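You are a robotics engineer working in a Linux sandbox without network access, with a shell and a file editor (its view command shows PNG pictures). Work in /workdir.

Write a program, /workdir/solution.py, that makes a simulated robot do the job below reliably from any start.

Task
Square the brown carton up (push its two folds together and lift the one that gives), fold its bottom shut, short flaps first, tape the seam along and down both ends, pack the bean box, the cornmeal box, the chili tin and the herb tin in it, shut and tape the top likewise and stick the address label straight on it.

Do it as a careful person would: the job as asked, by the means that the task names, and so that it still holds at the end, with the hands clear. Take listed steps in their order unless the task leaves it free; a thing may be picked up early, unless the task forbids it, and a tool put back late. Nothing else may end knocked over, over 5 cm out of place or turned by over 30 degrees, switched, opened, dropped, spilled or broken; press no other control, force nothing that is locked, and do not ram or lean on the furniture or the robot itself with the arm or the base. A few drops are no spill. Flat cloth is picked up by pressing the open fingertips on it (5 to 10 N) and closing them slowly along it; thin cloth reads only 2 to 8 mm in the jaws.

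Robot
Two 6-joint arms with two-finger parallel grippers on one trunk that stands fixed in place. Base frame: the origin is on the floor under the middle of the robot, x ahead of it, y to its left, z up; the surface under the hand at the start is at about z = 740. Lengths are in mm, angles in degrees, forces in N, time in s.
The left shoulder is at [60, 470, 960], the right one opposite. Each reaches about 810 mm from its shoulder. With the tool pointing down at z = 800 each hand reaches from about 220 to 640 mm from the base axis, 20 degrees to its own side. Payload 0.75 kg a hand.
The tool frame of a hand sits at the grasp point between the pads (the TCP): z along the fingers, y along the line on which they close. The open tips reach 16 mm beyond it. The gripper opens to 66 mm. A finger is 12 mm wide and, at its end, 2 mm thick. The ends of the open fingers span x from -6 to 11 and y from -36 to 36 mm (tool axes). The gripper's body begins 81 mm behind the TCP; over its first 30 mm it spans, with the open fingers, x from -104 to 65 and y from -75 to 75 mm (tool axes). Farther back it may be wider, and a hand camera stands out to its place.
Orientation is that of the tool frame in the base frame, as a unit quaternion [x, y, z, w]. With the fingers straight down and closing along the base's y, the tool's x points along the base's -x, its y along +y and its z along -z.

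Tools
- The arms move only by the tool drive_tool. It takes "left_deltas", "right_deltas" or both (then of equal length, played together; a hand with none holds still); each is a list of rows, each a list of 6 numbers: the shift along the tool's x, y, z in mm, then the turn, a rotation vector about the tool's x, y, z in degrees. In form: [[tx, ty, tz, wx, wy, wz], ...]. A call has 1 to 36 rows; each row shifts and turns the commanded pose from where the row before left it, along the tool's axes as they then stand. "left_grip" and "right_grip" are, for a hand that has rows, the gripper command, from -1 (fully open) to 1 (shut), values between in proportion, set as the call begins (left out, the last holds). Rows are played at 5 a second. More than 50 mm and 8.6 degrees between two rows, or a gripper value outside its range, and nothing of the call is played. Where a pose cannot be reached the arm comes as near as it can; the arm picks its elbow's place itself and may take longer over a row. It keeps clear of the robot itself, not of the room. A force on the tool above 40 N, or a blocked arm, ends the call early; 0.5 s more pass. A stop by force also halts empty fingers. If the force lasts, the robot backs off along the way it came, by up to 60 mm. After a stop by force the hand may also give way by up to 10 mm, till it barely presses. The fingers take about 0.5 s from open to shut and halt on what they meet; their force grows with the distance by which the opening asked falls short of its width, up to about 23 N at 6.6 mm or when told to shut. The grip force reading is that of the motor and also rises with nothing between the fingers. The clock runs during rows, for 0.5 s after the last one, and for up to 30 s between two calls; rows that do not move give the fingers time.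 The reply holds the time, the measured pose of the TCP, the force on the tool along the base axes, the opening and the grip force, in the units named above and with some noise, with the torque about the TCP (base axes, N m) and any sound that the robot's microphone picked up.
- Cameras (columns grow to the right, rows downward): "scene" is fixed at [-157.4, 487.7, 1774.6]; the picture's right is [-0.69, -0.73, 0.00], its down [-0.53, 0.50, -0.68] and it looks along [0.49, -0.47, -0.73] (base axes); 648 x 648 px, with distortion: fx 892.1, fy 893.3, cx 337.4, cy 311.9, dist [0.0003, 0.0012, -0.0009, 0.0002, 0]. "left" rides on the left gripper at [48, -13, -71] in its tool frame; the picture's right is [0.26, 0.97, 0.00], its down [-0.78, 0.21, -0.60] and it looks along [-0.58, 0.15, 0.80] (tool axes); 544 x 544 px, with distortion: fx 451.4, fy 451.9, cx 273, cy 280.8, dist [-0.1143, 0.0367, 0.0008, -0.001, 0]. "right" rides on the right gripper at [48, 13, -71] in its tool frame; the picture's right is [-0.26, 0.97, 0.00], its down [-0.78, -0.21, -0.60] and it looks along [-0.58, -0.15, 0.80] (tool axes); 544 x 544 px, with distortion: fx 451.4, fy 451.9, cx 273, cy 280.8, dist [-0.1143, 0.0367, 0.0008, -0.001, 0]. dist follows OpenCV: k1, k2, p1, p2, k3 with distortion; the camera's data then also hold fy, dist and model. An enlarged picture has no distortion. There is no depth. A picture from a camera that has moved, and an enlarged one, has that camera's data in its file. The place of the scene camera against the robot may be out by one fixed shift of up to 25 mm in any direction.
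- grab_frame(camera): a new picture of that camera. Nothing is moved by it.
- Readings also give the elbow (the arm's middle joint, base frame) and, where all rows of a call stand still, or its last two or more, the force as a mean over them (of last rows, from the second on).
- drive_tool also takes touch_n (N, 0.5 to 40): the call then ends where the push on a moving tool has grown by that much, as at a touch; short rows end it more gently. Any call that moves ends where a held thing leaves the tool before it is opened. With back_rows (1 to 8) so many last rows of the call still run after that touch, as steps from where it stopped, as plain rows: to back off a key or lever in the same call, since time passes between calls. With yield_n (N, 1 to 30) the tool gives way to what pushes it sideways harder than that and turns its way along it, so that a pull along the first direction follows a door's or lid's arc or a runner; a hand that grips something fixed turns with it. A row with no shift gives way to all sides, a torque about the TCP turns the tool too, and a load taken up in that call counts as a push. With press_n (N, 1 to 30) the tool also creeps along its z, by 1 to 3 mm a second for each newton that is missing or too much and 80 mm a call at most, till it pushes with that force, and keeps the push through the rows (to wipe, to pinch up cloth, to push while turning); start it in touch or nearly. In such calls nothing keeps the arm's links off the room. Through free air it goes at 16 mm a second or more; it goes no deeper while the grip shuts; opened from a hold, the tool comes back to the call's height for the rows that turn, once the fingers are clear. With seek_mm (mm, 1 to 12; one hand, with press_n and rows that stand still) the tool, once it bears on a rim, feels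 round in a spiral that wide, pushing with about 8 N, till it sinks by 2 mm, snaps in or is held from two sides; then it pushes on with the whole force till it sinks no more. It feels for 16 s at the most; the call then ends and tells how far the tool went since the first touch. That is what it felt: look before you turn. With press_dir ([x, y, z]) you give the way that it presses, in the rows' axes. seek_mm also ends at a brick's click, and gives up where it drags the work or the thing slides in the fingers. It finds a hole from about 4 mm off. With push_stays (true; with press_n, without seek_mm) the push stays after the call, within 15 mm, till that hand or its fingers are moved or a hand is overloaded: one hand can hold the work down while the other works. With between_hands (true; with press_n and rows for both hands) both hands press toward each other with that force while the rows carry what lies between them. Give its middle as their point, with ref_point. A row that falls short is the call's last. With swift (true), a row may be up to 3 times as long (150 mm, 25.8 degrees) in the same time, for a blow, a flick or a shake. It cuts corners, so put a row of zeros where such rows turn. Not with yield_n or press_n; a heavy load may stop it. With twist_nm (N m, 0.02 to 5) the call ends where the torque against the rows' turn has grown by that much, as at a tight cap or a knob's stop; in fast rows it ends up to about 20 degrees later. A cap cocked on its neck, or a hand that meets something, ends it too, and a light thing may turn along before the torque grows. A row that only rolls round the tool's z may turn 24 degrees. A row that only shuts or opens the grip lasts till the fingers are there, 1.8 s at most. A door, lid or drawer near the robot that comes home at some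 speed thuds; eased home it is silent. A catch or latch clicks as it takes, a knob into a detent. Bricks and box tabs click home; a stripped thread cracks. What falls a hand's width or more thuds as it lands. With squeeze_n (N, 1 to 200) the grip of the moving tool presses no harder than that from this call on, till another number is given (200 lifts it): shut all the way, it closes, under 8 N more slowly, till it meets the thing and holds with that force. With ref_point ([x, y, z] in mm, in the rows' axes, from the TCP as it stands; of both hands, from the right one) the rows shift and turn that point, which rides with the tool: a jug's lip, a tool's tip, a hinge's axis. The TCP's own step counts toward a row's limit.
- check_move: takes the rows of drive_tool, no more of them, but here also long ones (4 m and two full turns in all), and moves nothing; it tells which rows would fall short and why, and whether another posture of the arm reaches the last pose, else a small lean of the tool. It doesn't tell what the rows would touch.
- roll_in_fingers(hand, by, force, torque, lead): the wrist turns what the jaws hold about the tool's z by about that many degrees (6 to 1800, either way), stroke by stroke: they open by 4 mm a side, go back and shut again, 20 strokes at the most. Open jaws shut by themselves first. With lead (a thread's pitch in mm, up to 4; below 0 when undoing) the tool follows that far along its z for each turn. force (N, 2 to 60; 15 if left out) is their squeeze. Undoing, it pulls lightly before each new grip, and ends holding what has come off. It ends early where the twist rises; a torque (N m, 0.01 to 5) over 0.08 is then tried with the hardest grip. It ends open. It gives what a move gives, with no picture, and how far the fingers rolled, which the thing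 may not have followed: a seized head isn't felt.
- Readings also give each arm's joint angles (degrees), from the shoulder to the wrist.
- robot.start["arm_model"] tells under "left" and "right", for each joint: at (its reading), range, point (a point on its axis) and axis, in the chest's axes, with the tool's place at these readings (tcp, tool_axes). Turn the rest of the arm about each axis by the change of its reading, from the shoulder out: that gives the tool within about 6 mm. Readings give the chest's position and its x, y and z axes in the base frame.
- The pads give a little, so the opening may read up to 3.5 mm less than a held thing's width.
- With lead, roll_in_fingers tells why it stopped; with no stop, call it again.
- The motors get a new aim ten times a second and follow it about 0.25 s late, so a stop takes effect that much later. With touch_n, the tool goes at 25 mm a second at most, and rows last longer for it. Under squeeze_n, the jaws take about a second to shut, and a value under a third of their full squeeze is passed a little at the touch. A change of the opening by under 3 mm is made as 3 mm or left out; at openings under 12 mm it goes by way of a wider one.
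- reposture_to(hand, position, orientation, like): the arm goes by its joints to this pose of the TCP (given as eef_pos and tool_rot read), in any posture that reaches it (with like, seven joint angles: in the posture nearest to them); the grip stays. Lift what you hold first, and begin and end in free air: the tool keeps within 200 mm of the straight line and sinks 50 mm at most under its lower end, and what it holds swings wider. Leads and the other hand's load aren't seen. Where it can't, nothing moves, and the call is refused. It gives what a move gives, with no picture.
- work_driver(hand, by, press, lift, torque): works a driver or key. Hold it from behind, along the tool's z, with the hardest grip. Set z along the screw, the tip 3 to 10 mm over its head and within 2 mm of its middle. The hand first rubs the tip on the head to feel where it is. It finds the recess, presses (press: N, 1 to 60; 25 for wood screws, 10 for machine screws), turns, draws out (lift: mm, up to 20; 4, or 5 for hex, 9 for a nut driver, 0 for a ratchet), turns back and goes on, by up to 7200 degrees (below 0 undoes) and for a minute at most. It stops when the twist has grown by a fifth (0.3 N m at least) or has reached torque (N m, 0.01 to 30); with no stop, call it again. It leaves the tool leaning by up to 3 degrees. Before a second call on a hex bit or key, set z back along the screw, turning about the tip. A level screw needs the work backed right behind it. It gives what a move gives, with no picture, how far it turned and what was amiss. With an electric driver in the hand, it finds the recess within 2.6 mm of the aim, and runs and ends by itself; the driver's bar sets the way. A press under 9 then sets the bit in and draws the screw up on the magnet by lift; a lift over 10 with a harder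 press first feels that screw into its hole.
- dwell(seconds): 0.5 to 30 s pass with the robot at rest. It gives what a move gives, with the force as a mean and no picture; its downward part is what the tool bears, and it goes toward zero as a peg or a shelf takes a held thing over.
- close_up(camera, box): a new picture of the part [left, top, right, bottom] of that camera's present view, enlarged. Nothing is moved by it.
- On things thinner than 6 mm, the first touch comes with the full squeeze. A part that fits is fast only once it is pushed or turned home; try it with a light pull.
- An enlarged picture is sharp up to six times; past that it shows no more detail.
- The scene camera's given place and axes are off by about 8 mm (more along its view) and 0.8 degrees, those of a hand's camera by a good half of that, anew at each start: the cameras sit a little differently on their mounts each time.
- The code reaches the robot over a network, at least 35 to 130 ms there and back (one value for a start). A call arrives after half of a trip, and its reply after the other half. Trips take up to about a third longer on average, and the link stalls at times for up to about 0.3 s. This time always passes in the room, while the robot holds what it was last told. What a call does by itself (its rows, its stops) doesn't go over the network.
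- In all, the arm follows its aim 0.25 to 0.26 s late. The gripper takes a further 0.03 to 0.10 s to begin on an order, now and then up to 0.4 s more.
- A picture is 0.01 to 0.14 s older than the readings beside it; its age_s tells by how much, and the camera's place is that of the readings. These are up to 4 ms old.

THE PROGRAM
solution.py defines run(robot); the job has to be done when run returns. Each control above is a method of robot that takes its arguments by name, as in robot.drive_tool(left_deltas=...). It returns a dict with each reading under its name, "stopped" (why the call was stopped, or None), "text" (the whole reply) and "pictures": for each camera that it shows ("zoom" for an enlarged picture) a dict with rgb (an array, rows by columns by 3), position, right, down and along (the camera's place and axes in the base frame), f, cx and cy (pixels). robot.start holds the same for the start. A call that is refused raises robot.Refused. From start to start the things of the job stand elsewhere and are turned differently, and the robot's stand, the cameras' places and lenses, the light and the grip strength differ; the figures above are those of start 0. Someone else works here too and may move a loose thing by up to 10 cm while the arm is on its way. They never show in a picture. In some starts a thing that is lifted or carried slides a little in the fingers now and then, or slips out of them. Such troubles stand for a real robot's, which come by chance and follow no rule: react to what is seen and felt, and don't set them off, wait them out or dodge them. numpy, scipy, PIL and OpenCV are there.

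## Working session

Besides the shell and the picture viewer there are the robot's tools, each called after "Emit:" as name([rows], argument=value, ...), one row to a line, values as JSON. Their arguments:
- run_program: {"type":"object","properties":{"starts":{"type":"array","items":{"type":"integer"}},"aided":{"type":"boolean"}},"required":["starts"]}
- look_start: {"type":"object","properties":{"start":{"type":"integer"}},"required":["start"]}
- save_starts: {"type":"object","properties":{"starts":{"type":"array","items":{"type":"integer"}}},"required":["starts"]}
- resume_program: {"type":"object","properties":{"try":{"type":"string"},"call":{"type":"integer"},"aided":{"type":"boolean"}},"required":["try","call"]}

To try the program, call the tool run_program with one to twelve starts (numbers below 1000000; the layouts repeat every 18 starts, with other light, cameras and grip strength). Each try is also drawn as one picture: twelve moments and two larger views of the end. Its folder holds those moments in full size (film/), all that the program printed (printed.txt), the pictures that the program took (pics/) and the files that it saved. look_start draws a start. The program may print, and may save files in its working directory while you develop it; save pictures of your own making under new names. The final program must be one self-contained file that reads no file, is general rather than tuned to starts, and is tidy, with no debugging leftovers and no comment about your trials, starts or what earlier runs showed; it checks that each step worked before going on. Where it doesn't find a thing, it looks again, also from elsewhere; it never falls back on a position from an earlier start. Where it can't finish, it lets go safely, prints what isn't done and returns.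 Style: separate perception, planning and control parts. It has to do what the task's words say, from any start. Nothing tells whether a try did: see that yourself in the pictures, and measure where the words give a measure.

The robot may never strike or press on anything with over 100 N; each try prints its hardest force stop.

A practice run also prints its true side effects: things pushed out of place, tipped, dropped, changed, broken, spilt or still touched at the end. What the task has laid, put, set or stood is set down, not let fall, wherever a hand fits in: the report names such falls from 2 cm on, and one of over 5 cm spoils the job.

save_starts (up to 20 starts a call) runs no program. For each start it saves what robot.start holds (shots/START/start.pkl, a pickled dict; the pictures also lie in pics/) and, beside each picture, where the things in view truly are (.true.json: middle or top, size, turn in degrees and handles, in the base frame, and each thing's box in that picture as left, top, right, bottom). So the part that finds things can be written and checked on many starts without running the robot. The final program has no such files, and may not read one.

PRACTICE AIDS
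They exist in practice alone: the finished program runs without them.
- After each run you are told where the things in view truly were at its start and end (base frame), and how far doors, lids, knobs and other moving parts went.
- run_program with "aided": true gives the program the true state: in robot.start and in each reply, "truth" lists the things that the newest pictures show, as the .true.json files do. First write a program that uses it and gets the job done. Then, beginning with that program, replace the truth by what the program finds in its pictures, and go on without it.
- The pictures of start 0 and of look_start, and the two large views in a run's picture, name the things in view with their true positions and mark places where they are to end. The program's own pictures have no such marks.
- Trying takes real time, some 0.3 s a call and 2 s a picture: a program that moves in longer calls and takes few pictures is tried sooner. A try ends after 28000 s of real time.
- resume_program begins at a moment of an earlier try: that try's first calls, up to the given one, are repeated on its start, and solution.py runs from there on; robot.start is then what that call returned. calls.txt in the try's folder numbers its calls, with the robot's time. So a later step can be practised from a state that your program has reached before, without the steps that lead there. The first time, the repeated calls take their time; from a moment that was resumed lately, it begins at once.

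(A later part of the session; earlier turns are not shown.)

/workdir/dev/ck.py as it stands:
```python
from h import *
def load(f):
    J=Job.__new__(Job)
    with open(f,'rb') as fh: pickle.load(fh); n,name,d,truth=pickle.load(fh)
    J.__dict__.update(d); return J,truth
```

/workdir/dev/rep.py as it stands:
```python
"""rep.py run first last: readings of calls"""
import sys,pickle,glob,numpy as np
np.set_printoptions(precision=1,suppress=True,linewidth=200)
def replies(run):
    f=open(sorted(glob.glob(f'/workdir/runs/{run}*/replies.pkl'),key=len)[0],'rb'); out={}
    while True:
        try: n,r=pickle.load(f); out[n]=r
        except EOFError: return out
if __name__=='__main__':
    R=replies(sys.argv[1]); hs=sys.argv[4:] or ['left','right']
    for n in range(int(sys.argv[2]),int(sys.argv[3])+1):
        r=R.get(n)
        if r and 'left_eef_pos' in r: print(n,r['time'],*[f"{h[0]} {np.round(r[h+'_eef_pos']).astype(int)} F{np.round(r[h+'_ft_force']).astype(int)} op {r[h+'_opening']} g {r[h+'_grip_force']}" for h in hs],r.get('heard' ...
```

```bash
cd /workdir; cat parts/57_choices.py; cat dev/sq.py; cat dev/stage.py; cat sum last
```

```text
# ======================================================================================================================
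# Planning: where the work is done
# ======================================================================================================================

Sites = namedtuple("Sites", "flat tube station")


def gap_between(blocks, others):
    balls = np.vstack([block.balls(10) for block in blocks])
    return min((other.distance(balls[:, :3]) - balls[:, 3]).min() for other in others)


def rate_squaring(spaces, flat, tube):
    """How well the carton can be opened from one spot and bent over and picked up at another."""
    lying = Carton.lying(tube, 90)
    runs = (("left", [fold_stop(flat, 2).moved(flat.y * 12), fold_stop(flat, 45), fold_stop(tube, 88)]),
            ("right", [fold_hook(flat, 2), fold_hook(flat, 45), fold_hook(tube, 88), top_drag(tube, 90), top_drag(tube, 135)]),
            ("right", [(lying.pose @ flap_pinch(lying)).ahead(-back).moved(-Y * 7) for back in (0, 40)]))
    shapes = Carton.lying(flat, 2).blocks() + Carton.lying(tube, 135).blocks()
    return min(gap_between(shapes, spaces["left"].blocks), *(spaces[hand].rate(poses) for hand, poses in runs))


def upright_spot(station):
    """Where the carton stands once it is turned over: it is lower then, and the gun needs more room before it."""
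    return level(408, station.p[1] - 5, TABLE, -2)


def rate_station(spaces, spot):
    """How well the standing carton can be shut, taped and turned over on a spot."""
    upright = upright_spot(spot)
    top, bottom = Carton.standing(upright, 90, (0,) * 4, True), Carton.standing(spot, 90, (0,) * 4, False)
    turn = (spot, 12, 90), (spot, 0, 90), (spot.moved(Z * 110), 0, 180), (upright, 0, 270), (upright, 12, 270)
    runs = [(hand, [wall_clamp(place, hand, gap, roll) for place, gap, roll in turn]) for hand in HANDS]
    for carton in (top, bottom):
        runs += [("left", [straddle(carton, -55, 0)]), ("left", [flap_push(carton, LEFT, angle, 0) for angle in (0, 40, 85)]),
                 ("right", [flap_push(carton, RIGHT, angle, 0) for angle in (0, 40, 85)]),
                 ("right", [gun_at(carton, *place).pose for place in ((FAR, 140, -48), (FAR, 140, 40), (TOP, -110, 15))])]
    return min(gap_between(top.body(), spaces["left"].blocks), *(spaces[hand].rate(poses) for hand, poses in runs))


def choose_sites(spaces, found):
    """The spots for the flat carton, the lying tube and the standing carton that leave the arms most room."""
    def merit(flat, tube):
        effort = 0 if flat is found else 6 + norm(flat.p - level(395, -120, TABLE).p) / 30 + abs(flat.yaw) / 5
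        return min(rate_squaring(spaces, flat, tube), 12) - effort - abs(tube.p[1] + 200) / 20

    flats = [level(x, y, TABLE, yaw) for x in (385, 400, 415) for y in (-200, -175, -150, -120, -90) for yaw in (0, -8)]
    pairs = [(flat, flat.moved(flat.y * (y - flat.p[1]))) for flat in flats + [found] * int(-13 < found.yaw < 6)
             for y in (-180, -200, -220) if y < flat.p[1] + 5]
    stations = [level(x, y, TABLE, yaw) for x in (380, 390) for y in (-145, -155, -165) for yaw in (-8, -2)]
    station = max(stations, key=lambda spot: min(rate_station(spaces, spot), 15) - abs(spot.p[1] + 155) / 20)
    return Sites(*max(pairs, key=lambda pair: merit(*pair)), station)


def working_room(sites, found):
    """Blocks on the table that have to be free of goods."""
    room = [Box(found.blend(sites.flat, share), (-140, -275, 0), (140, 125, 50)) for share in np.linspace(0, 1, 4)]
    room += [Box(sites.flat, (-40, 0, 0), (40, HALF_LENGTH + 130, 50)), Box(sites.tube, (-140, -150, 0), (140, HALF_LENGTH + 65, 50))]
    return room + [Box(sites.station, (-160, -125, 0), (180, 125, 50)), Box(sites.station, (-55, 0, 0), (75, HALF_WIDTH + 135, 50)),
                   Box(upright_spot(sites.station), (-125, 0, 0), (0, HALF_WIDTH + 160, 50))]


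def free_places(scene, name, room):
    """Spots on the bare table where a box or tin stands clear of the room and of all else, the nearest first."""
    kind, now = GOODS[name], scene.spots[name]
    length, width = kind.blocks[0][1][:2]
    rim = rectangle(length, width, GOODS_HEIGHT / 2)[::10]
    spots = [level(x, y, TABLE, yaw) for x, y in scene.bare[scene.bare.sum(1) % 20 == 0]
             for yaw in (range(0, 180, 30) if kind.period else [0])]
    points = np.array([spot @ rim for spot in spots])
    free = cKDTree(scene.bare).query(points[..., :2])[0].max(1) < 7.5
    free &= points[..., 0].min(1) > 255
    for blocks, margin in ((room, 2), (scene.blocks((name, "table", "flat carton")), 32)):
        for block in blocks:
            free &= block.distance(points).min(1) > margin
    return sorted(itertools.compress(spots, free), key=lambda spot: norm(spot.p - now.p) + abs(wrap(spot.yaw - now.yaw, 180)) / 2)


def rate_pick(space, grasp):
    return space.rate([hover(grasp), grasp.ahead(-40), grasp, grasp.moved(Z * 70)], 12)


def best_grasp(space, spot, grasps):
    """The rating of the best of some grasps of a thing on a spot, and that grasp; the earlier one of equals."""
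    return max(((rate_pick(space, spot @ grasp), grasp) for grasp in grasps), key=lambda pair: pair[0])


def goods_grasps(name, slants=(0, 12, -12, 24, -24, 36, -36, 48, -48), along=0):
    return [goods_grasp(turn, slant, 20, along) for slant in slants for turn in range(0, 360, GOODS[name].period or 30)]


def ways_to_take(spaces, name, spot):
    """Lists of ways to lift a box or tin, as hand, skew and grasp; the surer lists first.

    A box that has no room for a hand over its middle is taken off centre, or else a little skew: it then rights itself.
    """
    centred, aside, skews = goods_grasps(name), [], []
    if GOODS[name].period:
        aside = goods_grasps(name, along=24) + goods_grasps(name, along=-24)
        skews = [BASE.turned(axis, angle, Z * GOODS_HEIGHT / 2) for axis in (X, Z) for angle in (11, -11)]
    for choice, grasps, least in (([BASE], centred, 6), ([BASE], aside, 6), ([BASE], centred + aside, 0),
                                  (skews, centred + aside, 3), ([BASE], centred + aside, -4)):
        yield [(hand, skew, grasp) for skew in choice for grasp in grasps for hand in HANDS
               if rate_pick(spaces[hand], spot @ skew @ grasp) > least]


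def plan_shift(spaces, name, spot, places):
    """A way to lift a box or tin and the first of the places that it can be taken to; None if there is none."""
    for ways in filter(None, ways_to_take(spaces, name, spot)):
        rolls = [spaces[hand].arm.chain.solve(spot @ skew @ grasp)[5] for hand, skew, grasp in ways]
        places, candidates = itertools.tee(places)
        for place in candidates:
            for ((hand, skew, grasp), roll), turn in itertools.product(zip(ways, rolls), range(0, 360, GOODS[name].period or 90)):
                turned = place.turned(Z, turn)
                q = spaces[hand].arm.chain.solve(turned @ grasp)
                if slack(q) > 3 and abs(q[5] - roll) < 150 and rate_pick(spaces[hand], turned @ grasp) > 9:
                    return hand, skew, grasp, turned
    return None


def handy_gun_spot(chain, spot):
    """A spot of the lying gun, turned about its grip just so far that the wrist can follow the ways to it and away."""
    def turned(turn):
        return spot.turned(Z, turn, spot @ GUN_GRASP.p)

    def merit(turn):
        gun = turned(turn).moved(Z * GUN_HEIGHT)
        poses = [(gun @ GUN_GRASP).ahead(-back) for back in (0, 45, 90)]
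        poses += [(gun @ GUN_HELD).moved(Z * rise) for rise in (7, 40, 70, 110)]
        return min(3, *(slack(chain.solve(pose)) for pose in poses)) - abs(turn) / 5

    return turned(max((0, 3, -3, 6, -6, 9, -9, 12, -12), key=merit))
"""tips during lift_fold: sq.py run first last"""
from rep import *
from sol import *
import ck,glob
R=replies(sys.argv[1]); J,tr=ck.load(sorted(glob.glob(f'/workdir/runs/{sys.argv[1]}/ck_*'))[0]); A=J.hands.arms
for n in range(int(sys.argv[2]),int(sys.argv[3])+1):
    r=R.get(n)
    if r and 'left_eef_pos' in r:
        T={h:A[h].chain.pose(np.delete(vec(*r[h+'_joint angles']),2)+A[h].offsets) for h in HANDS}
        p={'left':T['left']@FINGERTIP,'right':T['right']@(FINGERTIP-Y*33)}
        if p['left'][2]<775 and p['right'][2]<900: print(n,r['time'],*[f"{h[0]} {p[h].round().astype(int)} F{np.round(r[h+'_ft_force']).astype(int)}" for h in HANDS],(r.get('stopped') or '')[:40])
"""runs stages of the Job with checkpoints; resumes by matching robot.start"""
from h import *
import glob,re
_fit=sol.fit_outline
def _logged(*a,**k):
    r=_fit(*a,**k); log('   fit',r[0],'+-',r[1],round(r[2],2)); return r
sol.fit_outline=_logged
def checkpoint(P,J,name):
    H=J.hands; r,rep=H.robot,H.reply; H.robot=None; H.reply={a:b for a,b in rep.items() if a not in('pictures','text')}
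    with open(f'ck_{P.calls:04d}_{name}.pkl','wb') as f: pickle.dump((H.reply['time'],H.reply['left_joint angles']+H.reply['right_joint angles']),f); pickle.dump((P.calls,name,J.__dict__,P.truth),f)
    H.robot,H.reply=r,rep; log(f'== CK {P.calls} before {name} t={rep["time"]}')
def begin(robot):
    s=os.getcwd().split('_start')[-1]; st=robot.start
    P=Proxy(robot); J=Job(P); name=None
    if st['time']>0:
        best=None
        for f in sorted(glob.glob(f'/workdir/runs/*_start{s}/ck_*.pkl')):
            with open(f,'rb') as fh: t,q=pickle.load(fh)
            e=abs(t-st['time'])+np.abs(vec(*q)-(st['left_joint angles']+st['right_joint angles'])).sum()
            if best is None or e<=best[0]: best=e,f
        with open(best[1],'rb') as fh: pickle.load(fh); P.calls,name,d,P.truth=pickle.load(fh)
        J.__dict__.update(d); J.hands.robot=P; J.hands.reply=st; log('resumed',best)
    P.hands=J.hands; P.scene=None
    f=f'/workdir/runs/scene_{s}.pkl'
    if 'scene' in (st.get('pictures') or {}) and st['time']==0: pickle.dump({a:b for a,b in st['pictures']['scene'].items()},open(f,'wb'))
    if os.path.exists(f): P.scene=dv.View(pickle.load(open(f,'rb')))
    return P,J,name
def report(P,J):
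    K=J.scene.carton; f=J.scene.spots.get('flat carton')
    P.peek((K.pose.p-Z*40) if K else f.p-Y*60 if f else vec(400,-100,740),330); P.carton()
    if K: log('   est',K.pose.p,'yaw',round(K.pose.yaw,1),'corner',round(K.corner,1),K.upper)
    elif f: log('   est',f.p,round(f.yaw-90,1))
def stages(robot,names,until=None,loud=(),tape=None,init=None):
    P,J,first=begin(robot)
    if tape is not None:
        import tp; tp.watch(P,J,tape)
    if init: init(P,J)
    names=names[names.index(first) if first else 0:]
    for n in names:
        if n!=first and n!='survey': P.quiet=True; J.hands.call('dwell',seconds=0.5); checkpoint(P,J,n)
        if n==until: break
        P.quiet=n not in loud
        try: getattr(J,n)() if isinstance(n,str) else n(P,J)
        except Trouble as e: log('TROUBLE',n,e,[f'{f.name}:{f.lineno}' for f in traceback.extract_tb(e.__traceback__)[1:]]); report(P,J); break
        report(P,J)
    else: P.quiet=True; J.hands.call('dwell',seconds=0.5); checkpoint(P,J,'end')
    return P,J

def whole(robot,until=None,loud=(),tape=False,init=None,start=None):
    """all STEPS, checkpoints named by number"""
    P,J,first=begin(robot); t0=time.time()
    if tape is not None:
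        import tp; tp.watch(P,J,tape)
    if init: init(P,J)
    k0=int(first[:2]) if first else 0
    if start is not None: k0=start
    for k,(what,n) in list(enumerate(STEPS))[k0:]:
        if k!=k0: P.quiet=True; J.hands.call('dwell',seconds=0.5); checkpoint(P,J,f'{k:02d}{n}')
        if k==until: break
        P.quiet=n not in loud; P.step=k
        try: J.attempt(getattr(J,n)) if hasattr(J,'attempt') else getattr(J,n)()
        except Trouble as e:
            log('TROUBLE',n,e,[f'{f.name}:{f.lineno}' for f in traceback.extract_tb(e.__traceback__)[1:]]); report(P,J)
            if hasattr(J,'give_up'): J.give_up()
            break
        report(P,J)
    else: log('ALL DONE',J.hands.reply['time'])
    log('real time',round(time.time()-t0),'cpu',round(time.process_time()))
    return P,J
#!/bin/bash
# sum RUN [pattern]: short summary of each start of a run
for d in /workdir/runs/$1_start*; do echo "--- ${d##*_start}: $(grep '^== CK' $d/log.txt | tail -1)"; grep -E "TROUBLE|RETRY|STOP|OOR|ALL DONE|Error|real time${2:+|$2}" $d/log.txt | cut -c1-${W:-200} | tail -${N:-12}; done
#!/bin/bash
# last [cols size [files]]: print log of newest run and montage
d=$(ls -dt /workdir/runs/* | head -1); [ -n "$R" ] && d=/workdir/runs/$R; echo $d; cd $d; cut -c1-${W:-200} log.txt | tail -${N:-60}; tail -5 printed.txt | cut -c1-300
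if [ -n "$1" ]; then c=$1; s=$2; shift; shift; /workdir/py -c "import cv2,numpy;cv2.imwrite('/workdir/pics/a.jpg',numpy.zeros((8,8),numpy.uint8))"; /workdir/py /workdir/dev/mont.py $c $s ${@:-v*.jpg} 2>/dev/null; fi
```

```bash
cd /workdir; ls runs | tail -42 | tr '\n' ' '; echo; cat parts/60_control.py
```

```text
101_start13 101_start3 101_start4 101_start5 101_start7 101_start8 102_start10 103_start4 104_start18 104_start20 104_start24 104_start27 104_start28 104_start30 104_start32 104_start33 104_start34 104_start35 scene_0.pkl scene_1.pkl scene_10.pkl scene_11.pkl scene_12.pkl scene_13.pkl scene_18.pkl scene_2.pkl scene_20.pkl scene_24.pkl scene_27.pkl scene_28.pkl scene_3.pkl scene_30.pkl scene_32.pkl scene_33.pkl scene_34.pkl scene_35.pkl scene_4.pkl scene_5.pkl scene_6.pkl scene_7.pkl scene_8.pkl scene_9.pkl 
# ======================================================================================================================
# Control
# ======================================================================================================================

Push = namedtuple("Push", "pose force point")
Load = namedtuple("Load", "name grasp balls weight centre")


class Stopped(Trouble):
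    """The robot ended a move early."""


class Arm:
    """One arm: its calibration, where it is meant to be, and the command that gets its soft joints there."""

    GIVE = vec(0.77, 0.29, 0.29, 0.85, 0.45, 1.0)
    SAG = vec(0, 0.135, 0.16, 0.85, 0.55, 1.0)
    FRICTION = vec(0.2, 0.43, 0.44, 0.22, 0.1, 0.3)

    def __init__(self, hand):
        self.hand = hand
        self.nominal, self.chain = Chain(hand), Chain(hand)
        self.offsets, self.mount = np.zeros(6), Pose()
        self.q = self.command = self.load = None
        self.opening = FULL_OPENING
        self.strain, self.lead, self.trim = np.zeros((3, 6))
        self.adrift = True

    @property
    def aim(self):
        return self.chain.pose(self.q)

    def tool_balls(self, opening=None):
        balls = gripper_balls(self.hand, self.opening if opening is None else opening)
        return balls if self.load is None else np.r_[balls, self.load.balls]

    def waypoint(self, goal, before):
        """Joint angles and the strain beyond them for a Pose, a Push or a posture."""
        if isinstance(goal, np.ndarray):
            return np.r_[goal, np.zeros(6)]
        q = self.chain.solve(goal.pose if isinstance(goal, Push) else goal, np.sign(before[4]))
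        if slack(q) < -3:
            raise Trouble(f"a pose is out of the {self.hand} arm's reach")
        strain = self.GIVE * self.chain.torques(q, goal.force, goal.point) if isinstance(goal, Push) else np.zeros(6)
        return np.r_[q, strain]

    def between(self, first, last, straight, count):
        """Waypoints after the first up to the last, along a straight line of the tool or of the joints."""
        shares = np.arange(1, count + 1) / count
        points = first + shares[:, None] * (last - first)
        if straight:
            start, end = self.chain.pose(first[:6]), self.chain.pose(last[:6])
            points[:, :6] = [self.waypoint(start.blend(end, share), first)[:6] for share in shares]
        return points

    def setting(self, q):
        """The joint command that holds a true posture against the weight of the arm and of its load."""
        sag = self.SAG * self.chain.own_weight(q)
        if self.load is not None:
            sag += self.GIVE * self.chain.torques(q, -self.load.weight * Z, self.chain.pose(q) @ self.load.centre)
        return q - self.offsets - sag + self.trim

    def order(self, point):
        """Takes a waypoint on as the aim; gives the pose to command, with a lead against the joints' friction."""
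        self.lead = np.clip(self.lead + 4 * (point[:6] - self.q), np.minimum(self.lead, -self.FRICTION), np.maximum(self.lead, self.FRICTION))
        self.q, self.strain = point[:6], point[6:]
        return self.nominal.pose(self.setting(self.q) + self.strain + self.lead)

    def row_to(self, command):
        step = self.command.inv() @ command
        self.command = command
        return np.r_[step.p, rotvec(step.R)].tolist()


class Hands:
    """Moves both arms in calibrated coordinates and keeps the newest readings."""

    ROWS, ROW_SHIFT, ROW_TURN = 36, 48.0, 8.3

    def __init__(self, robot):
        self.robot, self.reply = robot, robot.start
        self.arms = {hand: Arm(hand) for hand in HANDS}
        self.sounds = ""
        for hand in HANDS:
            self.adopt(hand)

    def joints_read(self, hand):
        return np.delete(vec(*self.reply[hand + "_joint angles"]), 2)

    def joints(self, hand):
        return self.joints_read(hand) + self.arms[hand].offsets

    def pose(self, hand):
        return self.arms[hand].chain.pose(self.joints(hand))

    def force(self, hand):
        return vec(*self.reply[hand + "_ft_force"])

    def moment(self, hand):
        return vec(*self.reply[hand + "_moment"])

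    def opening(self, hand):
        return self.reply[hand + "_opening"]

    def heard(self, sound):
        return sound in str(self.reply.get("heard"))

    def call(self, tool, **arguments):
        try:
            self.reply = getattr(self.robot, tool)(**arguments)
        except self.robot.Refused as refusal:
            raise Trouble(f"{tool} was refused: {refusal}") from refusal
        self.sounds += str(self.reply.get("heard") or "") + " "
        return self.reply

    def adopt(self, hand):
        """Goes on from where the arm is read to be, when its command is not known."""
        arm = self.arms[hand]
        arm.q, arm.command, arm.adrift = self.joints(hand), arm.nominal.pose(self.joints_read(hand)), True
        arm.strain, arm.lead, arm.trim = np.zeros((3, 6))

    def anchor(self, hand, q=None):
        """Goes by the joints to a posture in free air, which also makes the command known again."""
        arm = self.arms[hand]
        q = arm.q if q is None else q
        setting = arm.setting(q)
        command = arm.nominal.pose(setting)
        self.call("reposture_to", hand=hand, position=command.p.tolist(), like=np.insert(setting, 2, 0).tolist(),
                  orientation=Rotation.from_matrix(command.R).as_quat().tolist())
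        arm.q, arm.command, arm.adrift = q, command, False
        arm.strain, arm.lead = np.zeros((2, 6))

    def move(self, goals, step=30.0, turn=6.0, hold=0, opening=None, **options):
        """Takes each named hand through its goals, both in step: straight to a Pose or Push, by joints to a posture.

        A row goes no farther than step and turn; hold adds still rows; opening gives hands a new opening at the start.
        """
        goals = {hand: way if isinstance(way, list) else [way] for hand, way in goals.items()}
        tracks = {hand: [np.r_[self.arms[hand].q, self.arms[hand].strain]] for hand in goals}
        for leg in range(max(map(len, goals.values()))):
            legs, count = {}, 1
            for hand, way in goals.items():
                arm, goal, first = self.arms[hand], way[min(leg, len(way) - 1)], tracks[hand][-1]
                legs[hand] = first, arm.waypoint(goal, first), not isinstance(goal, np.ndarray)
                probe = np.r_[[first], arm.between(*legs[hand], 4)]
                poses = [arm.chain.pose(point[:6] + point[6:]) for point in probe]
                shift, angle = 4 * np.max([a.gap(b) for a, b in zip(poses, poses[1:])], 0)
                swing = 4 * np.abs(np.diff(probe[:, :6], axis=0)).max()
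                count = max(count, int(np.ceil(max(shift / step, angle / turn, swing / 12) - 0.01)))
            for hand in goals:
                tracks[hand] += list(self.arms[hand].between(*legs[hand], count))
        for hand, track in tracks.items():
            if np.abs(np.diff(np.array(track)[:, :6], axis=0)).max() > 60:
                raise Trouble(f"the {hand} wrist would have to turn over on the way")
        self.play({hand: track[1:] + track[-1:] * hold for hand, track in tracks.items()}, opening or {}, options)

    def play(self, tracks, opening, options):
        rows = {hand: [] for hand in tracks}
        for points in zip(*tracks.values()):
            orders = {hand: self.arms[hand].order(point) for hand, point in zip(tracks, points)}
            sizes = [vec(*self.arms[hand].command.gap(order)) / (self.ROW_SHIFT, self.ROW_TURN)
                     for hand, order in orders.items()]
            for parts in range(int(np.max(sizes)) + 1, 0, -1):
                for hand, order in orders.items():
                    rows[hand].append(self.arms[hand].row_to(self.arms[hand].command.blend(order, 1 / parts)))
        for hand, width in opening.items():
            self.arms[hand].opening = width
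            options[hand + "_grip"] = 1 - 2 * width / FULL_OPENING
        for start in range(0, len(next(iter(rows.values()))), self.ROWS):
            reply = self.call("drive_tool", **{hand + "_deltas": rows[hand][start:start + self.ROWS] for hand in rows},
                              **options)
            why = reply["stopped"] or next((key for key in reply if "out of reach" in key), None)
            if why:
                for hand in HANDS if reply["stopped"] else tracks:
                    self.adopt(hand)
                raise Stopped(why)
        if "press_n" in options:
            for hand in tracks:
                self.adopt(hand)

    def grip(self, hand, width, **options):
        """Opens or shuts a hand where it is; gives the opening reached."""
        arm = self.arms[hand]
        self.play({hand: [np.r_[arm.q, arm.strain]] * 4}, {hand: width}, options)
        return self.opening(hand)

    def withdraw(self, hand, shift):
        """Shifts a hand from where it is read to be."""
        self.move({hand: self.pose(hand).moved(shift)})

    def settle(self, *hands):
        """Takes out what the joints fall short by in free air; half of it counts as friction and half as a lasting error."""
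        for _ in range(4):
            if all(self.pose(hand).gap(self.arms[hand].aim)[0] < 1.3 for hand in hands):
                return
            for hand in hands:
                arm = self.arms[hand]
                lack = arm.q - self.joints(hand)
                lack[np.abs(lack) < 0.08] = 0
                lead = np.sign(lack) * np.maximum(arm.lead * np.sign(lack), 0.6 * arm.FRICTION)
                arm.lead = np.clip(np.where(lack, lead, arm.lead) + 0.4 * lack, -1, 1)
                arm.trim = np.clip(arm.trim + 0.4 * lack, -0.6, 0.6)
            self.move({hand: self.arms[hand].q for hand in hands}, hold=1)
```

```bash
cd /workdir; grep -n "CK\|STOP" runs/104_start30/log.txt | head -20; ./py dev/sq.py 104_start30 60 140 | head -30; echo; grep -n "CK\|STOP" runs/101_start12/log.txt | head; 
```

```text
3:== CK 66 before 01make_room t=140.8
6:  STOP 91 stopped in row 5 (left hand): the held thing left the tool; the commanded pose is now the measured one
15:== CK 127 before 02square t=236.2
28:  STOP 174 stopped in row 19 (left hand): the arm was blocked; the commanded pose is now the measured one
36:  STOP 196 stopped in row 20 (left hand): the arm was blocked; the commanded pose is now the measured one
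50:  STOP 238 stopped in row 19 (left hand): the arm was blocked; the commanded pose is now the measured one
65:  STOP 288 stopped in row 18 (left hand): the arm was blocked; the commanded pose is now the measured one
77:  STOP 324 stopped in row 19 (left hand): the arm was blocked; the commanded pose is now the measured one
91:  STOP 367 stopped in row 19 (left hand): the arm was blocked; the commanded pose is now the measured one

3:== CK 66 before 01make_room t=138.9
9:== CK 109 before 02place_flat t=205.3
24:== CK 149 before 03square t=270.8
25:  STOP 154 stopped in row 18 (left hand): the arm was blocked; the commanded pose is now the measured one
31:  STOP 182 stopped in row 2 (left hand): the force on the tool passed its limit at 40 N (the readings are from after the stop); the commanded pose is now the measured one
36:  STOP 199 stopped in row 3 (left hand): the force on the tool passed its limit at 40 N (the readings are from after the stop); the commanded pose is now the measured one
41:  STOP 213 stopped in row 3 (left hand): the force on the tool passed its limit at 40 N (the readings are from after the stop); the commanded pose is now the measured one
46:  STOP 226 stopped in row 4 (left hand): the force on the tool passed its limit at 40 N (the readings are from after the stop); the commanded pose is now the measured one
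51:  STOP 239 stopped in row 4 (left hand): the force on the tool passed its limit at 40 N (the readings are from after the stop); the commanded pose is now the measured one
```

```bash
cd /workdir; for s in 30 27 28 35 18 20 24 32 33 34; do a=$(grep "before 02square" runs/104_start$s/log.txt | cut -d' ' -f3); b=$(grep "before 03stand" runs/104_start$s/log.txt | cut -d' ' -f3); echo "--- $s $a $b"; ./py dev/sq.py 104_start$s $a $((a+75)) | head -9 | cut -c1-130; done
```

```text
--- 30 127 
169 311.2 l [418 -49 750] F[-6  5  2] r [ 351 -434  756] F[1 0 2] 
170 312.7 l [417 -48 740] F[-3  3  2] r [ 350 -433  749] F[-1  0  2] 
171 313.7 l [417 -48 740] F[-2  2  1] r [ 354 -433  750] F[-2  0  0] 
172 314.7 l [417 -48 740] F[-2  1  1] r [ 354 -433  750] F[2 1 0] 
173 315.7 l [417 -49 741] F[-1  1  2] r [ 351 -434  749] F[ 2  1 -2] 
174 320.1 l [411 -59 741] F[ 0 -1  0] r [ 356 -426  757] F[-2  0  2] stopped in row 19 (left hand): the arm w
176 322.8 l [411 -58 740] F[-2  2  1] r [ 357 -424  870] F[ 0  2 -3] 
193 351.0 l [404 -49 749] F[-3  5  1] r [ 364 -436  756] F[0 1 2] 
194 352.6 l [404 -50 740] F[-4  3  6] r [ 363 -436  750] F[ 0 -1  1] 
--- 27 96 265
151 273.5 l [382   7 751] F[-3  3  2] r [ 379 -384  757] F[0 0 2] 
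152 274.9 l [381   7 741] F[-1  0  2] r [ 380 -384  751] F[1 0 2] 
153 275.8 l [380   7 740] F[0 1 2] r [ 379 -383  748] F[ 1 -1  1] 
154 276.8 l [380   7 740] F[-1  3  4] r [ 378 -384  748] F[ 2  0 -3] 
155 277.7 l [380   7 740] F[-1  3  5] r [ 378 -384  749] F[ 2  0 -3] 
156 278.7 l [380   7 740] F[-1  3  5] r [ 378 -382  749] F[ 3  1 -2] 
157 284.9 l [369 -10 740] F[ 2 -2  1] r [ 378 -322  844] F[ 0  0 -1] 
--- 28 103 300
110 223.3 l [368 -35 749] F[-3  5  2] r [ 368 -424  755] F[1 0 2] 
111 224.8 l [367 -36 742] F[-3  7  5] r [ 368 -424  749] F[2 0 2] 
112 225.8 l [367 -36 742] F[-4  6  6] r [ 367 -426  748] F[-3  0  1] 
113 226.8 l [368 -36 741] F[-3  7  6] r [ 368 -423  748] F[-1  0 -2] 
114 227.9 l [368 -36 741] F[-3  6  7] r [ 369 -427  749] F[ 0  0 -3] 
115 228.9 l [367 -35 741] F[-3  6  6] r [ 371 -424  751] F[ 0  0 -3] 
116 235.4 l [354 -54 742] F[ 2 -4  2] r [ 368 -364  845] F[-1  0 -2] 
135 269.8 l [360 -42 749] F[-3  4  2] r [ 380 -431  753] F[0 0 1] 
136 271.3 l [361 -43 742] F[-4  7  6] r [ 380 -431  747] F[1 0 2] 
--- 35 113 356
155 280.0 l [401   5 750] F[-2  4  2] r [ 392 -386  755] F[1 0 1] 
156 281.4 l [400   5 740] F[-2  4  3] r [ 393 -386  749] F[1 0 1] 
157 287.8 l [398  -2 740] F[0 7 6] r [ 401 -360  842] F[  0 -18   2] 
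169 309.2 l [396  13 749] F[-3  4  1] r [ 390 -376  752] F[-1  0  2] 
170 310.6 l [395  13 741] F[-4  6  5] r [ 391 -377  746] F[-1 -1  2] 
171 311.6 l [395  13 740] F[-4  5  6] r [ 392 -376  746] F[ 0  0 -1] 
172 318.0 l [395   8 740] F[0 8 6] r [ 402 -350  843] F[ -1 -17   2] 
--- 18 118 140
125 232.7 l [421 -33 749] F[-3  5  1] r [ 420 -425  756] F[1 0 1] 
126 234.1 l [422 -33 742] F[-3  4  5] r [ 420 -424  750] F[0 0 1] 
127 240.8 l [421 -43 741] F[3 2 4] r [ 424 -377  845] F[ 1 -7  2] 
129 243.6 l [422 -84 744] F[-5  8  2] r [ 424 -304  895] F[-3 -3  8] 
130 245.2 l [420 -86 743] F[-3  8 -1] r [ 423 -308  894] F[ 0 -3 20] 
--- 20 95 116
101 195.3 l [370 -36 749] F[-3  4  2] r [ 368 -426  756] F[1 0 2] 
102 196.7 l [370 -36 742] F[-2  4  5] r [ 368 -425  750] F[ 2 -1  2] 
103 203.1 l [369 -44 741] F[3 3 4] r [ 370 -378  845] F[-2 -7  2] 
105 205.7 l [372 -83 745] F[-3  7  1] r [ 371 -305  893] F[-3 -4  7] 
106 207.3 l [370 -83 742] F[-1  7  1] r [ 371 -312  893] F[ 0 -4 18] 
--- 24 96 118
103 213.2 l [352 -43 750] F[-3  5  1] r [ 341 -433  755] F[1 0 2] 
104 214.7 l [353 -43 741] F[-2  5  5] r [ 341 -433  749] F[0 0 2] 
105 221.2 l [350 -52 741] F[3 1 4] r [ 346 -387  845] F[  0 -10   2] 
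107 223.9 l [352 -85 745] F[-3  7  2] r [ 348 -306  893] F[-3 -3  6] 
108 225.6 l [350 -86 742] F[-1  6  0] r [ 347 -311  892] F[ 0 -3 17] 
--- 32 122 171
156 286.4 l [385 -24 749] F[-3  5  1] r [ 374 -415  755] F[0 0 2] 
157 287.8 l [385 -25 742] F[-2  0  2] r [ 374 -414  749] F[0 0 2] 
158 294.2 l [382 -33 741] F[2 0 4] r [ 378 -366  845] F[-1 -8  1] 
160 297.1 l [ 384 -103  745] F[-4  8  1] r [ 381 -325  893] F[-3 -4  8] 
161 298.7 l [ 382 -104  743] F[-3  8 -1] r [ 381 -330  893] F[ 1 -3 20] 
--- 33 80 123
107 211.0 l [398  40 749] F[-3  3  1] r [ 393 -352  754] F[-3 -1  1] 
108 212.5 l [397  39 742] F[-3  4  5] r [ 394 -352  748] F[ 0 -1  1] 
109 213.5 l [397  39 742] F[-3  4  6] r [ 395 -351  749] F[ 0  0 -2] 
110 219.7 l [397  30 742] F[4 2 3] r [ 399 -302  845] F[-1 -7  2] 
112 222.6 l [396 -86 745] F[-3  6  0] r [ 398 -306  893] F[-1 -2  1] 
113 224.1 l [393 -88 743] F[-2  4 -2] r [ 398 -310  893] F[ 2 -2 19] 
--- 34 95 144
129 246.2 l [410  -1 750] F[-3  4  1] r [ 408 -392  755] F[1 0 2] 
130 247.6 l [411  -1 743] F[-3  2  4] r [ 408 -391  749] F[0 0 2] 
131 254.4 l [410 -10 742] F[2 2 5] r [ 410 -344  844] F[-1 -7  1] 
133 257.3 l [412 -83 745] F[-4  8  0] r [ 412 -304  895] F[-2 -2  8] 
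134 258.9 l [411 -84 744] F[-2  8  0] r [ 412 -309  894] F[ 0 -3 20] 
```

```bash
cd /workdir; for d in runs/09[5-9]_start* runs/10[01]_start*; do a=$(grep "before 03square" $d/log.txt | cut -d' ' -f3); b=$(grep "before 04stand" $d/log.txt | cut -d' ' -f3); [ -z "$a" ] && continue; echo "--- $d $a $b"; ./py dev/sq.py ${d#runs/} $a $((a+14)) | awk '{t=$2; if (p!="" && t-p>4) {print prev; print $0; exit}; p=t; prev=$0}' | cut -c1-130; done
```

```text
--- runs/096_start0 100 118
104 204.1 l [419 -37 741] F[-3  5  4] r [ 420 -425  750] F[1 0 2] 
105 210.7 l [418 -46 741] F[4 1 3] r [ 422 -379  844] F[-1 -8  3] 
--- runs/096_start1 143 165
151 273.5 l [412  -1 740] F[-2  2  3] r [ 408 -387  750] F[ 3 -1 -2] 
152 280.1 l [408 -10 740] F[4 2 4] r [ 411 -341  847] F[-1 -8  2] 
--- runs/096_start2 102 120
106 199.2 l [368 -36 740] F[-4  3  4] r [ 370 -423  749] F[1 0 2] 
107 205.4 l [368 -44 740] F[1 4 3] r [ 372 -377  844] F[-2 -9  2] 
--- runs/098_start1 97 115
101 201.4 l [344 -98 741] F[-3  8  8] r [ 434 -475  750] F[0 0 2] 
102 207.2 l [ 343 -108  740] F[0 0 4] r [ 425 -427  845] F[ 2 -6  0] 
--- runs/098_start2 101 121
107 200.9 l [369 -36 741] F[-3  5  6] r [ 369 -424  749] F[ 2  0 -2] 
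108 207.3 l [368 -46 741] F[3 2 5] r [ 373 -377  846] F[ -1 -10   2] 
--- runs/098_start3 110 129
115 227.4 l [396  30 739] F[-4  4  3] r [ 396 -358  749] F[-3  0  1] 
116 233.7 l [395  18 739] F[3 1 3] r [ 400 -314  844] F[-1 -9  2] 
--- runs/098_start4 160 178
164 305.7 l [396   5 739] F[-3  4  5] r [ 396 -384  750] F[0 0 2] 
165 312.1 l [393  -6 739] F[2 2 3] r [ 398 -337  844] F[-1 -7  1] 
--- runs/098_start5 233 252
238 436.9 l [395 -34 741] F[-2  4  4] r [ 399 -420  750] F[ 0 -2 -2] 
239 443.6 l [394 -43 741] F[3 1 4] r [ 402 -374  845] F[-1 -8  3] 
--- runs/098_start6 105 124
110 213.2 l [352 -46 739] F[-2  3  3] r [ 344 -433  749] F[-1  0 -2] 
111 219.7 l [349 -55 740] F[1 4 6] r [ 350 -386  847] F[ 0 -9  3] 
--- runs/098_start7 142 160
146 287.8 l [395   5 740] F[-2  3  2] r [ 397 -382  750] F[1 0 2] 
147 294.3 l [392  -6 739] F[3 2 3] r [ 401 -336  846] F[-1 -7  1] 
--- runs/098_start8 103 121
107 203.2 l [407   3 740] F[-2  4  6] r [ 410 -387  750] F[1 0 2] 
108 209.6 l [406  -7 739] F[4 3 3] r [ 413 -341  844] F[-1 -8  2] 
--- runs/099_start10 102 120
106 206.9 l [368 -37 740] F[-2  4  4] r [ 371 -423  750] F[1 0 2] 
107 213.2 l [366 -46 740] F[1 1 4] r [ 373 -377  844] F[-2 -9  2] 
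--- runs/099_start13 85 104
90 179.5 l [371  63 740] F[-1  3  3] r [ 367 -326  749] F[ 3  0 -1] 
91 185.8 l [367  52 740] F[0 5 8] r [ 371 -280  844] F[ 0 -9  3] 
--- runs/099_start3 117 135
121 238.2 l [399  33 738] F[-2  3  4] r [ 397 -356  750] F[1 0 1] 
122 244.5 l [397  21 739] F[2 2 3] r [ 401 -310  845] F[ 0 -8  3] 
--- runs/099_start4 163 181
167 308.9 l [399   4 739] F[0 2 2] r [ 398 -384  749] F[1 1 2] 
168 315.3 l [396  -6 739] F[4 1 3] r [ 401 -335  845] F[-2 -8  1] 
--- runs/099_start5 206 228
214 384.5 l [395 -34 741] F[-4  5  7] r [ 396 -421  749] F[ 0 -1 -2] 
215 391.2 l [394 -43 741] F[ 4 -1  2] r [ 400 -375  847] F[ 0 -8  2] 
--- runs/099_start6 105 123
109 213.6 l [352 -47 740] F[-3  4  4] r [ 342 -433  749] F[0 0 2] 
110 220.0 l [348 -56 740] F[2 4 5] r [ 347 -387  845] F[-2 -9  3] 
--- runs/099_start8 101 119
105 201.3 l [412   0 743] F[0 0 2] r [ 410 -385  749] F[2 0 1] 
106 207.9 l [410  -7 740] F[2 2 3] r [ 416 -341  845] F[ 0 -8  2] 
--- runs/101_start1 132 150
136 249.6 l [402  -4 740] F[-2  5  5] r [ 412 -390  749] F[1 0 2] 
137 256.0 l [402 -12 740] F[4 2 4] r [ 414 -343  844] F[-1 -8  2] 
--- runs/101_start10 100 118
104 205.2 l [370 -36 740] F[-1  2  3] r [ 371 -424  750] F[1 0 1] 
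105 211.6 l [365 -46 741] F[2 1 4] r [ 373 -376  845] F[ 0 -8  2] 
--- runs/101_start11 115 133
119 220.8 l [374  13 739] F[-2  3  3] r [ 376 -376  750] F[1 0 2] 
120 227.1 l [370   2 739] F[2 1 2] r [ 380 -330  845] F[ -1 -10   3] 
--- runs/101_start12 149 
153 280.6 l [416 -55 749] F[-2  0  8] r [ 355 -432  749] F[ 1 -1  2] 
154 284.8 l [412 -58 739] F[0 0 0] r [ 362 -423  759] F[0 1 1] stopped in row 18 (left hand): the arm w
--- runs/101_start13 115 146
119 229.5 l [368  63 740] F[-5  7  8] r [ 366 -326  750] F[-2 -1  2] 
120 235.8 l [359  46 741] F[ 2 -1  0] r [ 366 -265  845] F[ 1  0 -2] 
--- runs/101_start3 109 127
113 224.9 l [397  30 739] F[-6  8  9] r [ 393 -359  750] F[-1 -1  2] 
114 231.2 l [395  19 739] F[2 4 6] r [ 397 -313  844] F[-1 -9  2] 
--- runs/101_start4 159 177
163 306.4 l [399   4 738] F[-3  4  4] r [ 397 -385  750] F[0 0 2] 
164 312.8 l [395  -7 738] F[1 2 3] r [ 399 -339  843] F[-1 -8  2] 
--- runs/101_start5 184 205
191 355.7 l [396 -33 741] F[-6  8  6] r [ 395 -420  749] F[ 2  0 -1] 
192 362.4 l [394 -43 741] F[5 0 2] r [ 399 -373  847] F[ 0 -7  2] 
--- runs/101_start7 140 173
148 278.3 l [399   7 740] F[-3  5  6] r [ 399 -382  749] F[ 2  1 -2] 
149 284.6 l [390 -12 741] F[ 2 -2  0] r [ 400 -320  844] F[ 1 -1 -2] 
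--- runs/101_start8 102 122
108 204.6 l [415   4 740] F[-4  6  5] r [ 411 -387  749] F[ 3  1 -1] 
109 211.3 l [413  -6 739] F[ 5 -1  2] r [ 415 -340  844] F[-1 -8  2] 
```

```bash
cd /workdir; sed -n '/before 02square/,/before 03stand/p' runs/104_start27/log.txt | cut -c1-170 | head -50; ./py dev/sq.py 104_start27 151 265 | cut -c1-130 | awk '{t=$2; if (p!="" && t-p>4 && t-p<9) {print prev; print $0}; p=t; prev=$0}'; ls runs/104_start27/pics | sed -n '60,110p' | tr '\n' ' '; cat dev/h.py | head -70
```

```text
== CK 96 before 02square t=178.3
   find brown [ 388.  -235.6  740. ] -27.6 score 0.58
   fit [ 388.4 -234.3  -28.2] +- [0.4 0.6 0.2] 0.66
   find brown [ 378.8 -147.9  740. ] -19.1 score 0.6
   fit [ 379.9 -149.3  -19.4] +- [0.6 0.5 0.3] 0.65
   find brown [ 377.5 -132.5  740. ] -16.6 score 0.73
   fit [ 377.5 -130.9  -17.1] +- [0.4 0.5 0.2] 0.61
   find brown [ 376.3 -123.7  740. ] -15.4 score 0.73
   fit [ 375.4 -122.2  -16. ] +- [0.4 0.5 0.2] 0.77
   find brown [ 353.8 -117.4  740. ] 5.9 score 0.61
   fit [ 353.5 -117.3    5.4] +- [0.4 0.5 0.2] 0.79
   find brown [ 376.3 -114.9  740. ] -0.4 score 0.67
   fit [ 375.6 -113.3   -0.9] +- [0.4 0.4 0.2] 0.8
   find brown [ 367.2 -118.1  740. ] 4.6 score 0.58
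   fit [ 367.4 -116.4    3.9] +- [0.4 0.4 0.2] 0.86
   find brown [ 379.4 -117.6  740. ] 1.2 score 0.62
   fit [ 380.3 -115.2   -0.2] +- [0.5 0.5 0.2] 0.78
   fit [ 365.1 -146.     8.7    1.3] +- [0.6 0.7 0.3 0.6] 0.82
   find brown [ 365.1 -147.2  740. ] 8.7 score 0.83
   fit [ 365.2 -146.3    8.4] +- [0.3 0.3 0.1] 0.83
   find brown [ 385.6 -117.5  740. ] 2.0 score 0.57
   fit [ 386.3 -117.7    1.5] +- [0.4 0.5 0.2] 0.72
   fit [386.2 -88.5   9.2   0.7] +- [0.7 1.  0.3 0.6] 0.45
   fit [386.  -86.5   9.1   1. ] +- [0.4 0.4 0.2 0.4] 0.69
   find brown [387.2 -90.1 740. ] 9.8 score 0.61
   fit [386.4 -88.    9.1] +- [0.4 0.4 0.2] 0.78
   find brown [ 388.8 -108.4  740. ] 8.6 score 0.6
   fit [ 389.4 -106.7    7.9] +- [0.5 0.6 0.2] 0.63
   find brown [ 401.4 -119.9  740. ] -1.8 score 0.57
   fit [ 401.6 -118.    -2.6] +- [0.5 0.4 0.2] 0.75
   find brown [ 392.  -120.4  740. ] 0.6 score 0.63
   fit [ 392.3 -119.6    0.1] +- [0.5 0.5 0.3] 0.61
   fit [ 383.7 -136.     4.8    1.1] +- [0.6 0.7 0.3 0.6] 0.88
   find brown [ 383.7 -137.2  740. ] 5.5 score 0.59
   fit [ 383.8 -134.7    4.6] +- [0.4 0.4 0.2] 0.87
   find brown [ 391.  -122.7  740. ] 2.4 score 0.6
   fit [ 391.3 -122.2    2.3] +- [0.5 0.6 0.2] 0.78
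   find brown [ 399.7 -122.2  740. ] -2.3 score 0.57
   fit [ 399.6 -120.7   -3. ] +- [0.5 0.4 0.2] 0.88
   find brown [ 392.4 -123.1  740. ] -0.2 score 0.62
   fit [ 392.7 -121.7   -0.8] +- [0.5 0.5 0.3] 0.66
   fit [ 388.5 -214.6    0.1   91.4] +- [0.7 0.6 0.4 0.5] 0.8
   carton [387.0, -214.0, 742.0] -90.0 0 in [342.0, -214.0, 818.0] kb=-0 kt=0 kw=88 fb=0 ft=0 lb=0 lt=0 lw=92 rb=0 rt=0 rw=92
   est [ 338.  -212.9  818.5] yaw 90.1 corner 91.4 [0. 0. 0. 0.]
== CK 265 before 03stand t=481.9
156 278.7 l [380   7 740] F[-1  3  5] r [ 378 -382  749] F[ 3  1 -2] 
157 284.9 l [369 -10 740] F[ 2 -2  1] r [ 378 -322  844] F[ 0  0 -1] 
177 318.4 l [383   4 740] F[0 1 3] r [ 392 -386  747] F[0 0 1] 
178 324.4 l [382  -1 741] F[1 7 6] r [ 399 -356  842] F[  0 -15   1] 
216 384.5 l [393   3 741] F[-1  1  1] r [ 393 -387  752] F[ 0 -1  1] 
217 390.9 l [378 -15 740] F[ 2 -3 -1] r [ 391 -329  843] F[ 0 -1 -2] 
251 446.3 l [396   1 741] F[-1  1  1] r [ 389 -390  750] F[ 2 -1  1] 
252 452.9 l [389 -10 741] F[3 0 2] r [ 391 -341  844] F[ 0 -6  1] 
074_right.png 076_right.json 076_right.png 079_right.json 079_right.png 081_zoom.json 081_zoom.png 087_left.json 087_left.png 101_left.json 101_left.png 116_zoom.json 116_zoom.png 121_right.json 121_right.png 130_right.json 130_right.png 138_right.json 138_right.png 145_right.json 145_right.png 153_right.json 153_right.png 161_right.json 161_right.png 169_right.json 169_right.png 177_right.json 177_right.png 188_right.json 188_right.png 191_right.json 191_right.png 194_left.json 194_left.png 197_right.json 197_right.png 205_right.json 205_right.png 212_right.json 212_right.png 215_right.json 215_right.png 217_left.json 217_left.png 219_right.json 219_right.png 221_left.json 221_left.png 224_right.json 224_right.png """dev harness: logging proxy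, checkpoints, scene peeks"""
import pickle, os, sys, time, traceback
from sol import *
import sol, dv
np.set_printoptions(precision=1,suppress=True,linewidth=220)
log=dv.log
CAL11={'left':([-.44,-.64,.27,1.09,-.04,-.37],[3.6,.3,-9.4,-.29,.27,.17]),'right':([.62,-.01,-.62,-1.81,.6,-1.71],[-.4,.06,-1.04,-.41,-.11,-.24])}
class Proxy:
    dry=False; owed=''
    def __init__(s,robot,calls=0):
        s.r=robot; s.calls=calls; s.start=robot.start; s.Refused=robot.Refused; s.truth={}; s.hands=None; s.quiet=False; s.n=0; s.scene=None; s.tag=''; s.fresh={}; s.note(robot.start)
        with open('replies.pkl','ab') as fh: pickle.dump((calls,{a:b for a,b in robot.start.items() if a not in('pictures','text')}),fh)
    def note(s,r):
        if r.get('pictures'): s.fresh={t['name']:t for t in r.get('truth') or []}; s.truth.update(s.fresh)
    def __getattr__(s,name):
        if name.startswith('__'): raise AttributeError(name)
        def f(**k):
            r=getattr(s.r,name)(**k); s.calls+=1; s.note(r); H=s.hands
            if name=='close_up': s.owed+=str(r.get('heard') or '')
            elif s.owed: r['heard']=s.owed+' '+str(r.get('heard') or ''); s.owed=''
            with open('replies.pkl','ab') as fh: pickle.dump((s.calls,{a:b for a,b in r.items() if a not in('pictures','text')}),fh)
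            if name in('drive_tool',) and H and not s.quiet:
                H.reply=r
                for h in HANDS:
                    if h+'_deltas' in k:
                        m=H.pose(h); a=H.arms[h].aim
                        log(f"#{s.calls} {h[0]}",m.p.round().astype(int),'e',m.p-a.p,'F',H.force(h).round().astype(int),'op',r[h+'_opening'],'q',H.joints(h).astype(int),r.get('heard') or '')
            if r.get('stopped'): log('  STOP',s.calls,r['stopped'][:160])
            for x in r:
                if 'out of reach' in x: log('  OOR',s.calls,str(r[x])[:160])
            for c,p in (r.get('pictures') or {}).items():
                s.n+=1; nm=f'v{s.n:03d}_{s.tag or k.get("camera")}'; s.tag=''
                cv2.imwrite(nm+'.jpg',p['rgb'][:,:,::-1],[1,92])
                if k.get('camera')!='scene' and H:
                    pickle.dump(dict(pic=p,truth=r.get('truth'),r={a:b for a,b in H.reply.items() if a not in('pictures','truth','text')},cam=k.get('camera'),cal={h:(a.offsets,a.mount,a.chain.shoulder) for h,a in H.arms.items()}),open(nm+'.pkl','wb'))
            return r
        return f
    def peek(s,c,rad=250,tag='s'):
        v=s.scene; u=v.project(c); w=min(324,rad*v.K[0,0]/np.linalg.norm(c-v.pose.p)); u=np.clip(u,w,648-w); s.tag=tag
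        s.close_up(camera='scene',box=[int(b) for b in(u[0]-w,u[1]-w,u[0]+w,u[1]+w)])
    def carton(s):
        t=s.truth.get('brown carton',{})
        log('   carton',t.get('centre'),t.get('yaw'),t.get('tilt'),'in',s.truth.get('brown carton inside',{}).get('top'),' '.join(f"{''.join(w[0] for w in k[13:].replace('back','k').split()[:2])}={v['now']:.0f}" for k,v in sorted(s.truth.items()) if 'now' in v))
    def show(s,*names):
        for k,t in s.fresh.items():
            if any(n in k for n in names): log('   ',k,t.get('centre'),t.get('yaw'),t.get('tilt'),t.get('foot_top_z'))
def rig(robot,resume=None):
    """bench for start 11 with its known calibration"""
    P=Proxy(robot,resume[1] if resume else 0); P.scene=dv.View(pickle.load(open('/workdir/shots/11/start.pkl','rb'))['pictures']['scene'])
    H=Hands(P); P.hands=H
    for h,a in H.arms.items():
        a.offsets=vec(*CAL11[h][0]); a.mount=nudge(vec(*CAL11[h][1])); a.chain.shoulder=a.chain.shoulder-Z*3; H.adopt(h); a.opening=H.opening(h)
    return P,H
O=Pose()
ROOM=[Box(O,(200,-900,600),(900,900,740)),Box(O,(-400,-700,0),(190,700,830)),Box(Pose((590,-220,740),rot(Y,25)),(0,-240,0),(100,240,330))]
def travel(H,h,T,blocks,**k):
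    a=H.arms[h]; q=a.chain.solve(T) if isinstance(T,Pose) else T
    if slack(q)<0: raise Trouble(f'unreachable {h} {T.p} {q}')
    if a.adrift: H.anchor(h)
    H.move({h:Space(a,ROOM+blocks,H.arms[OTHER[h]]).route(q)},step=38,turn=7,**k)
```

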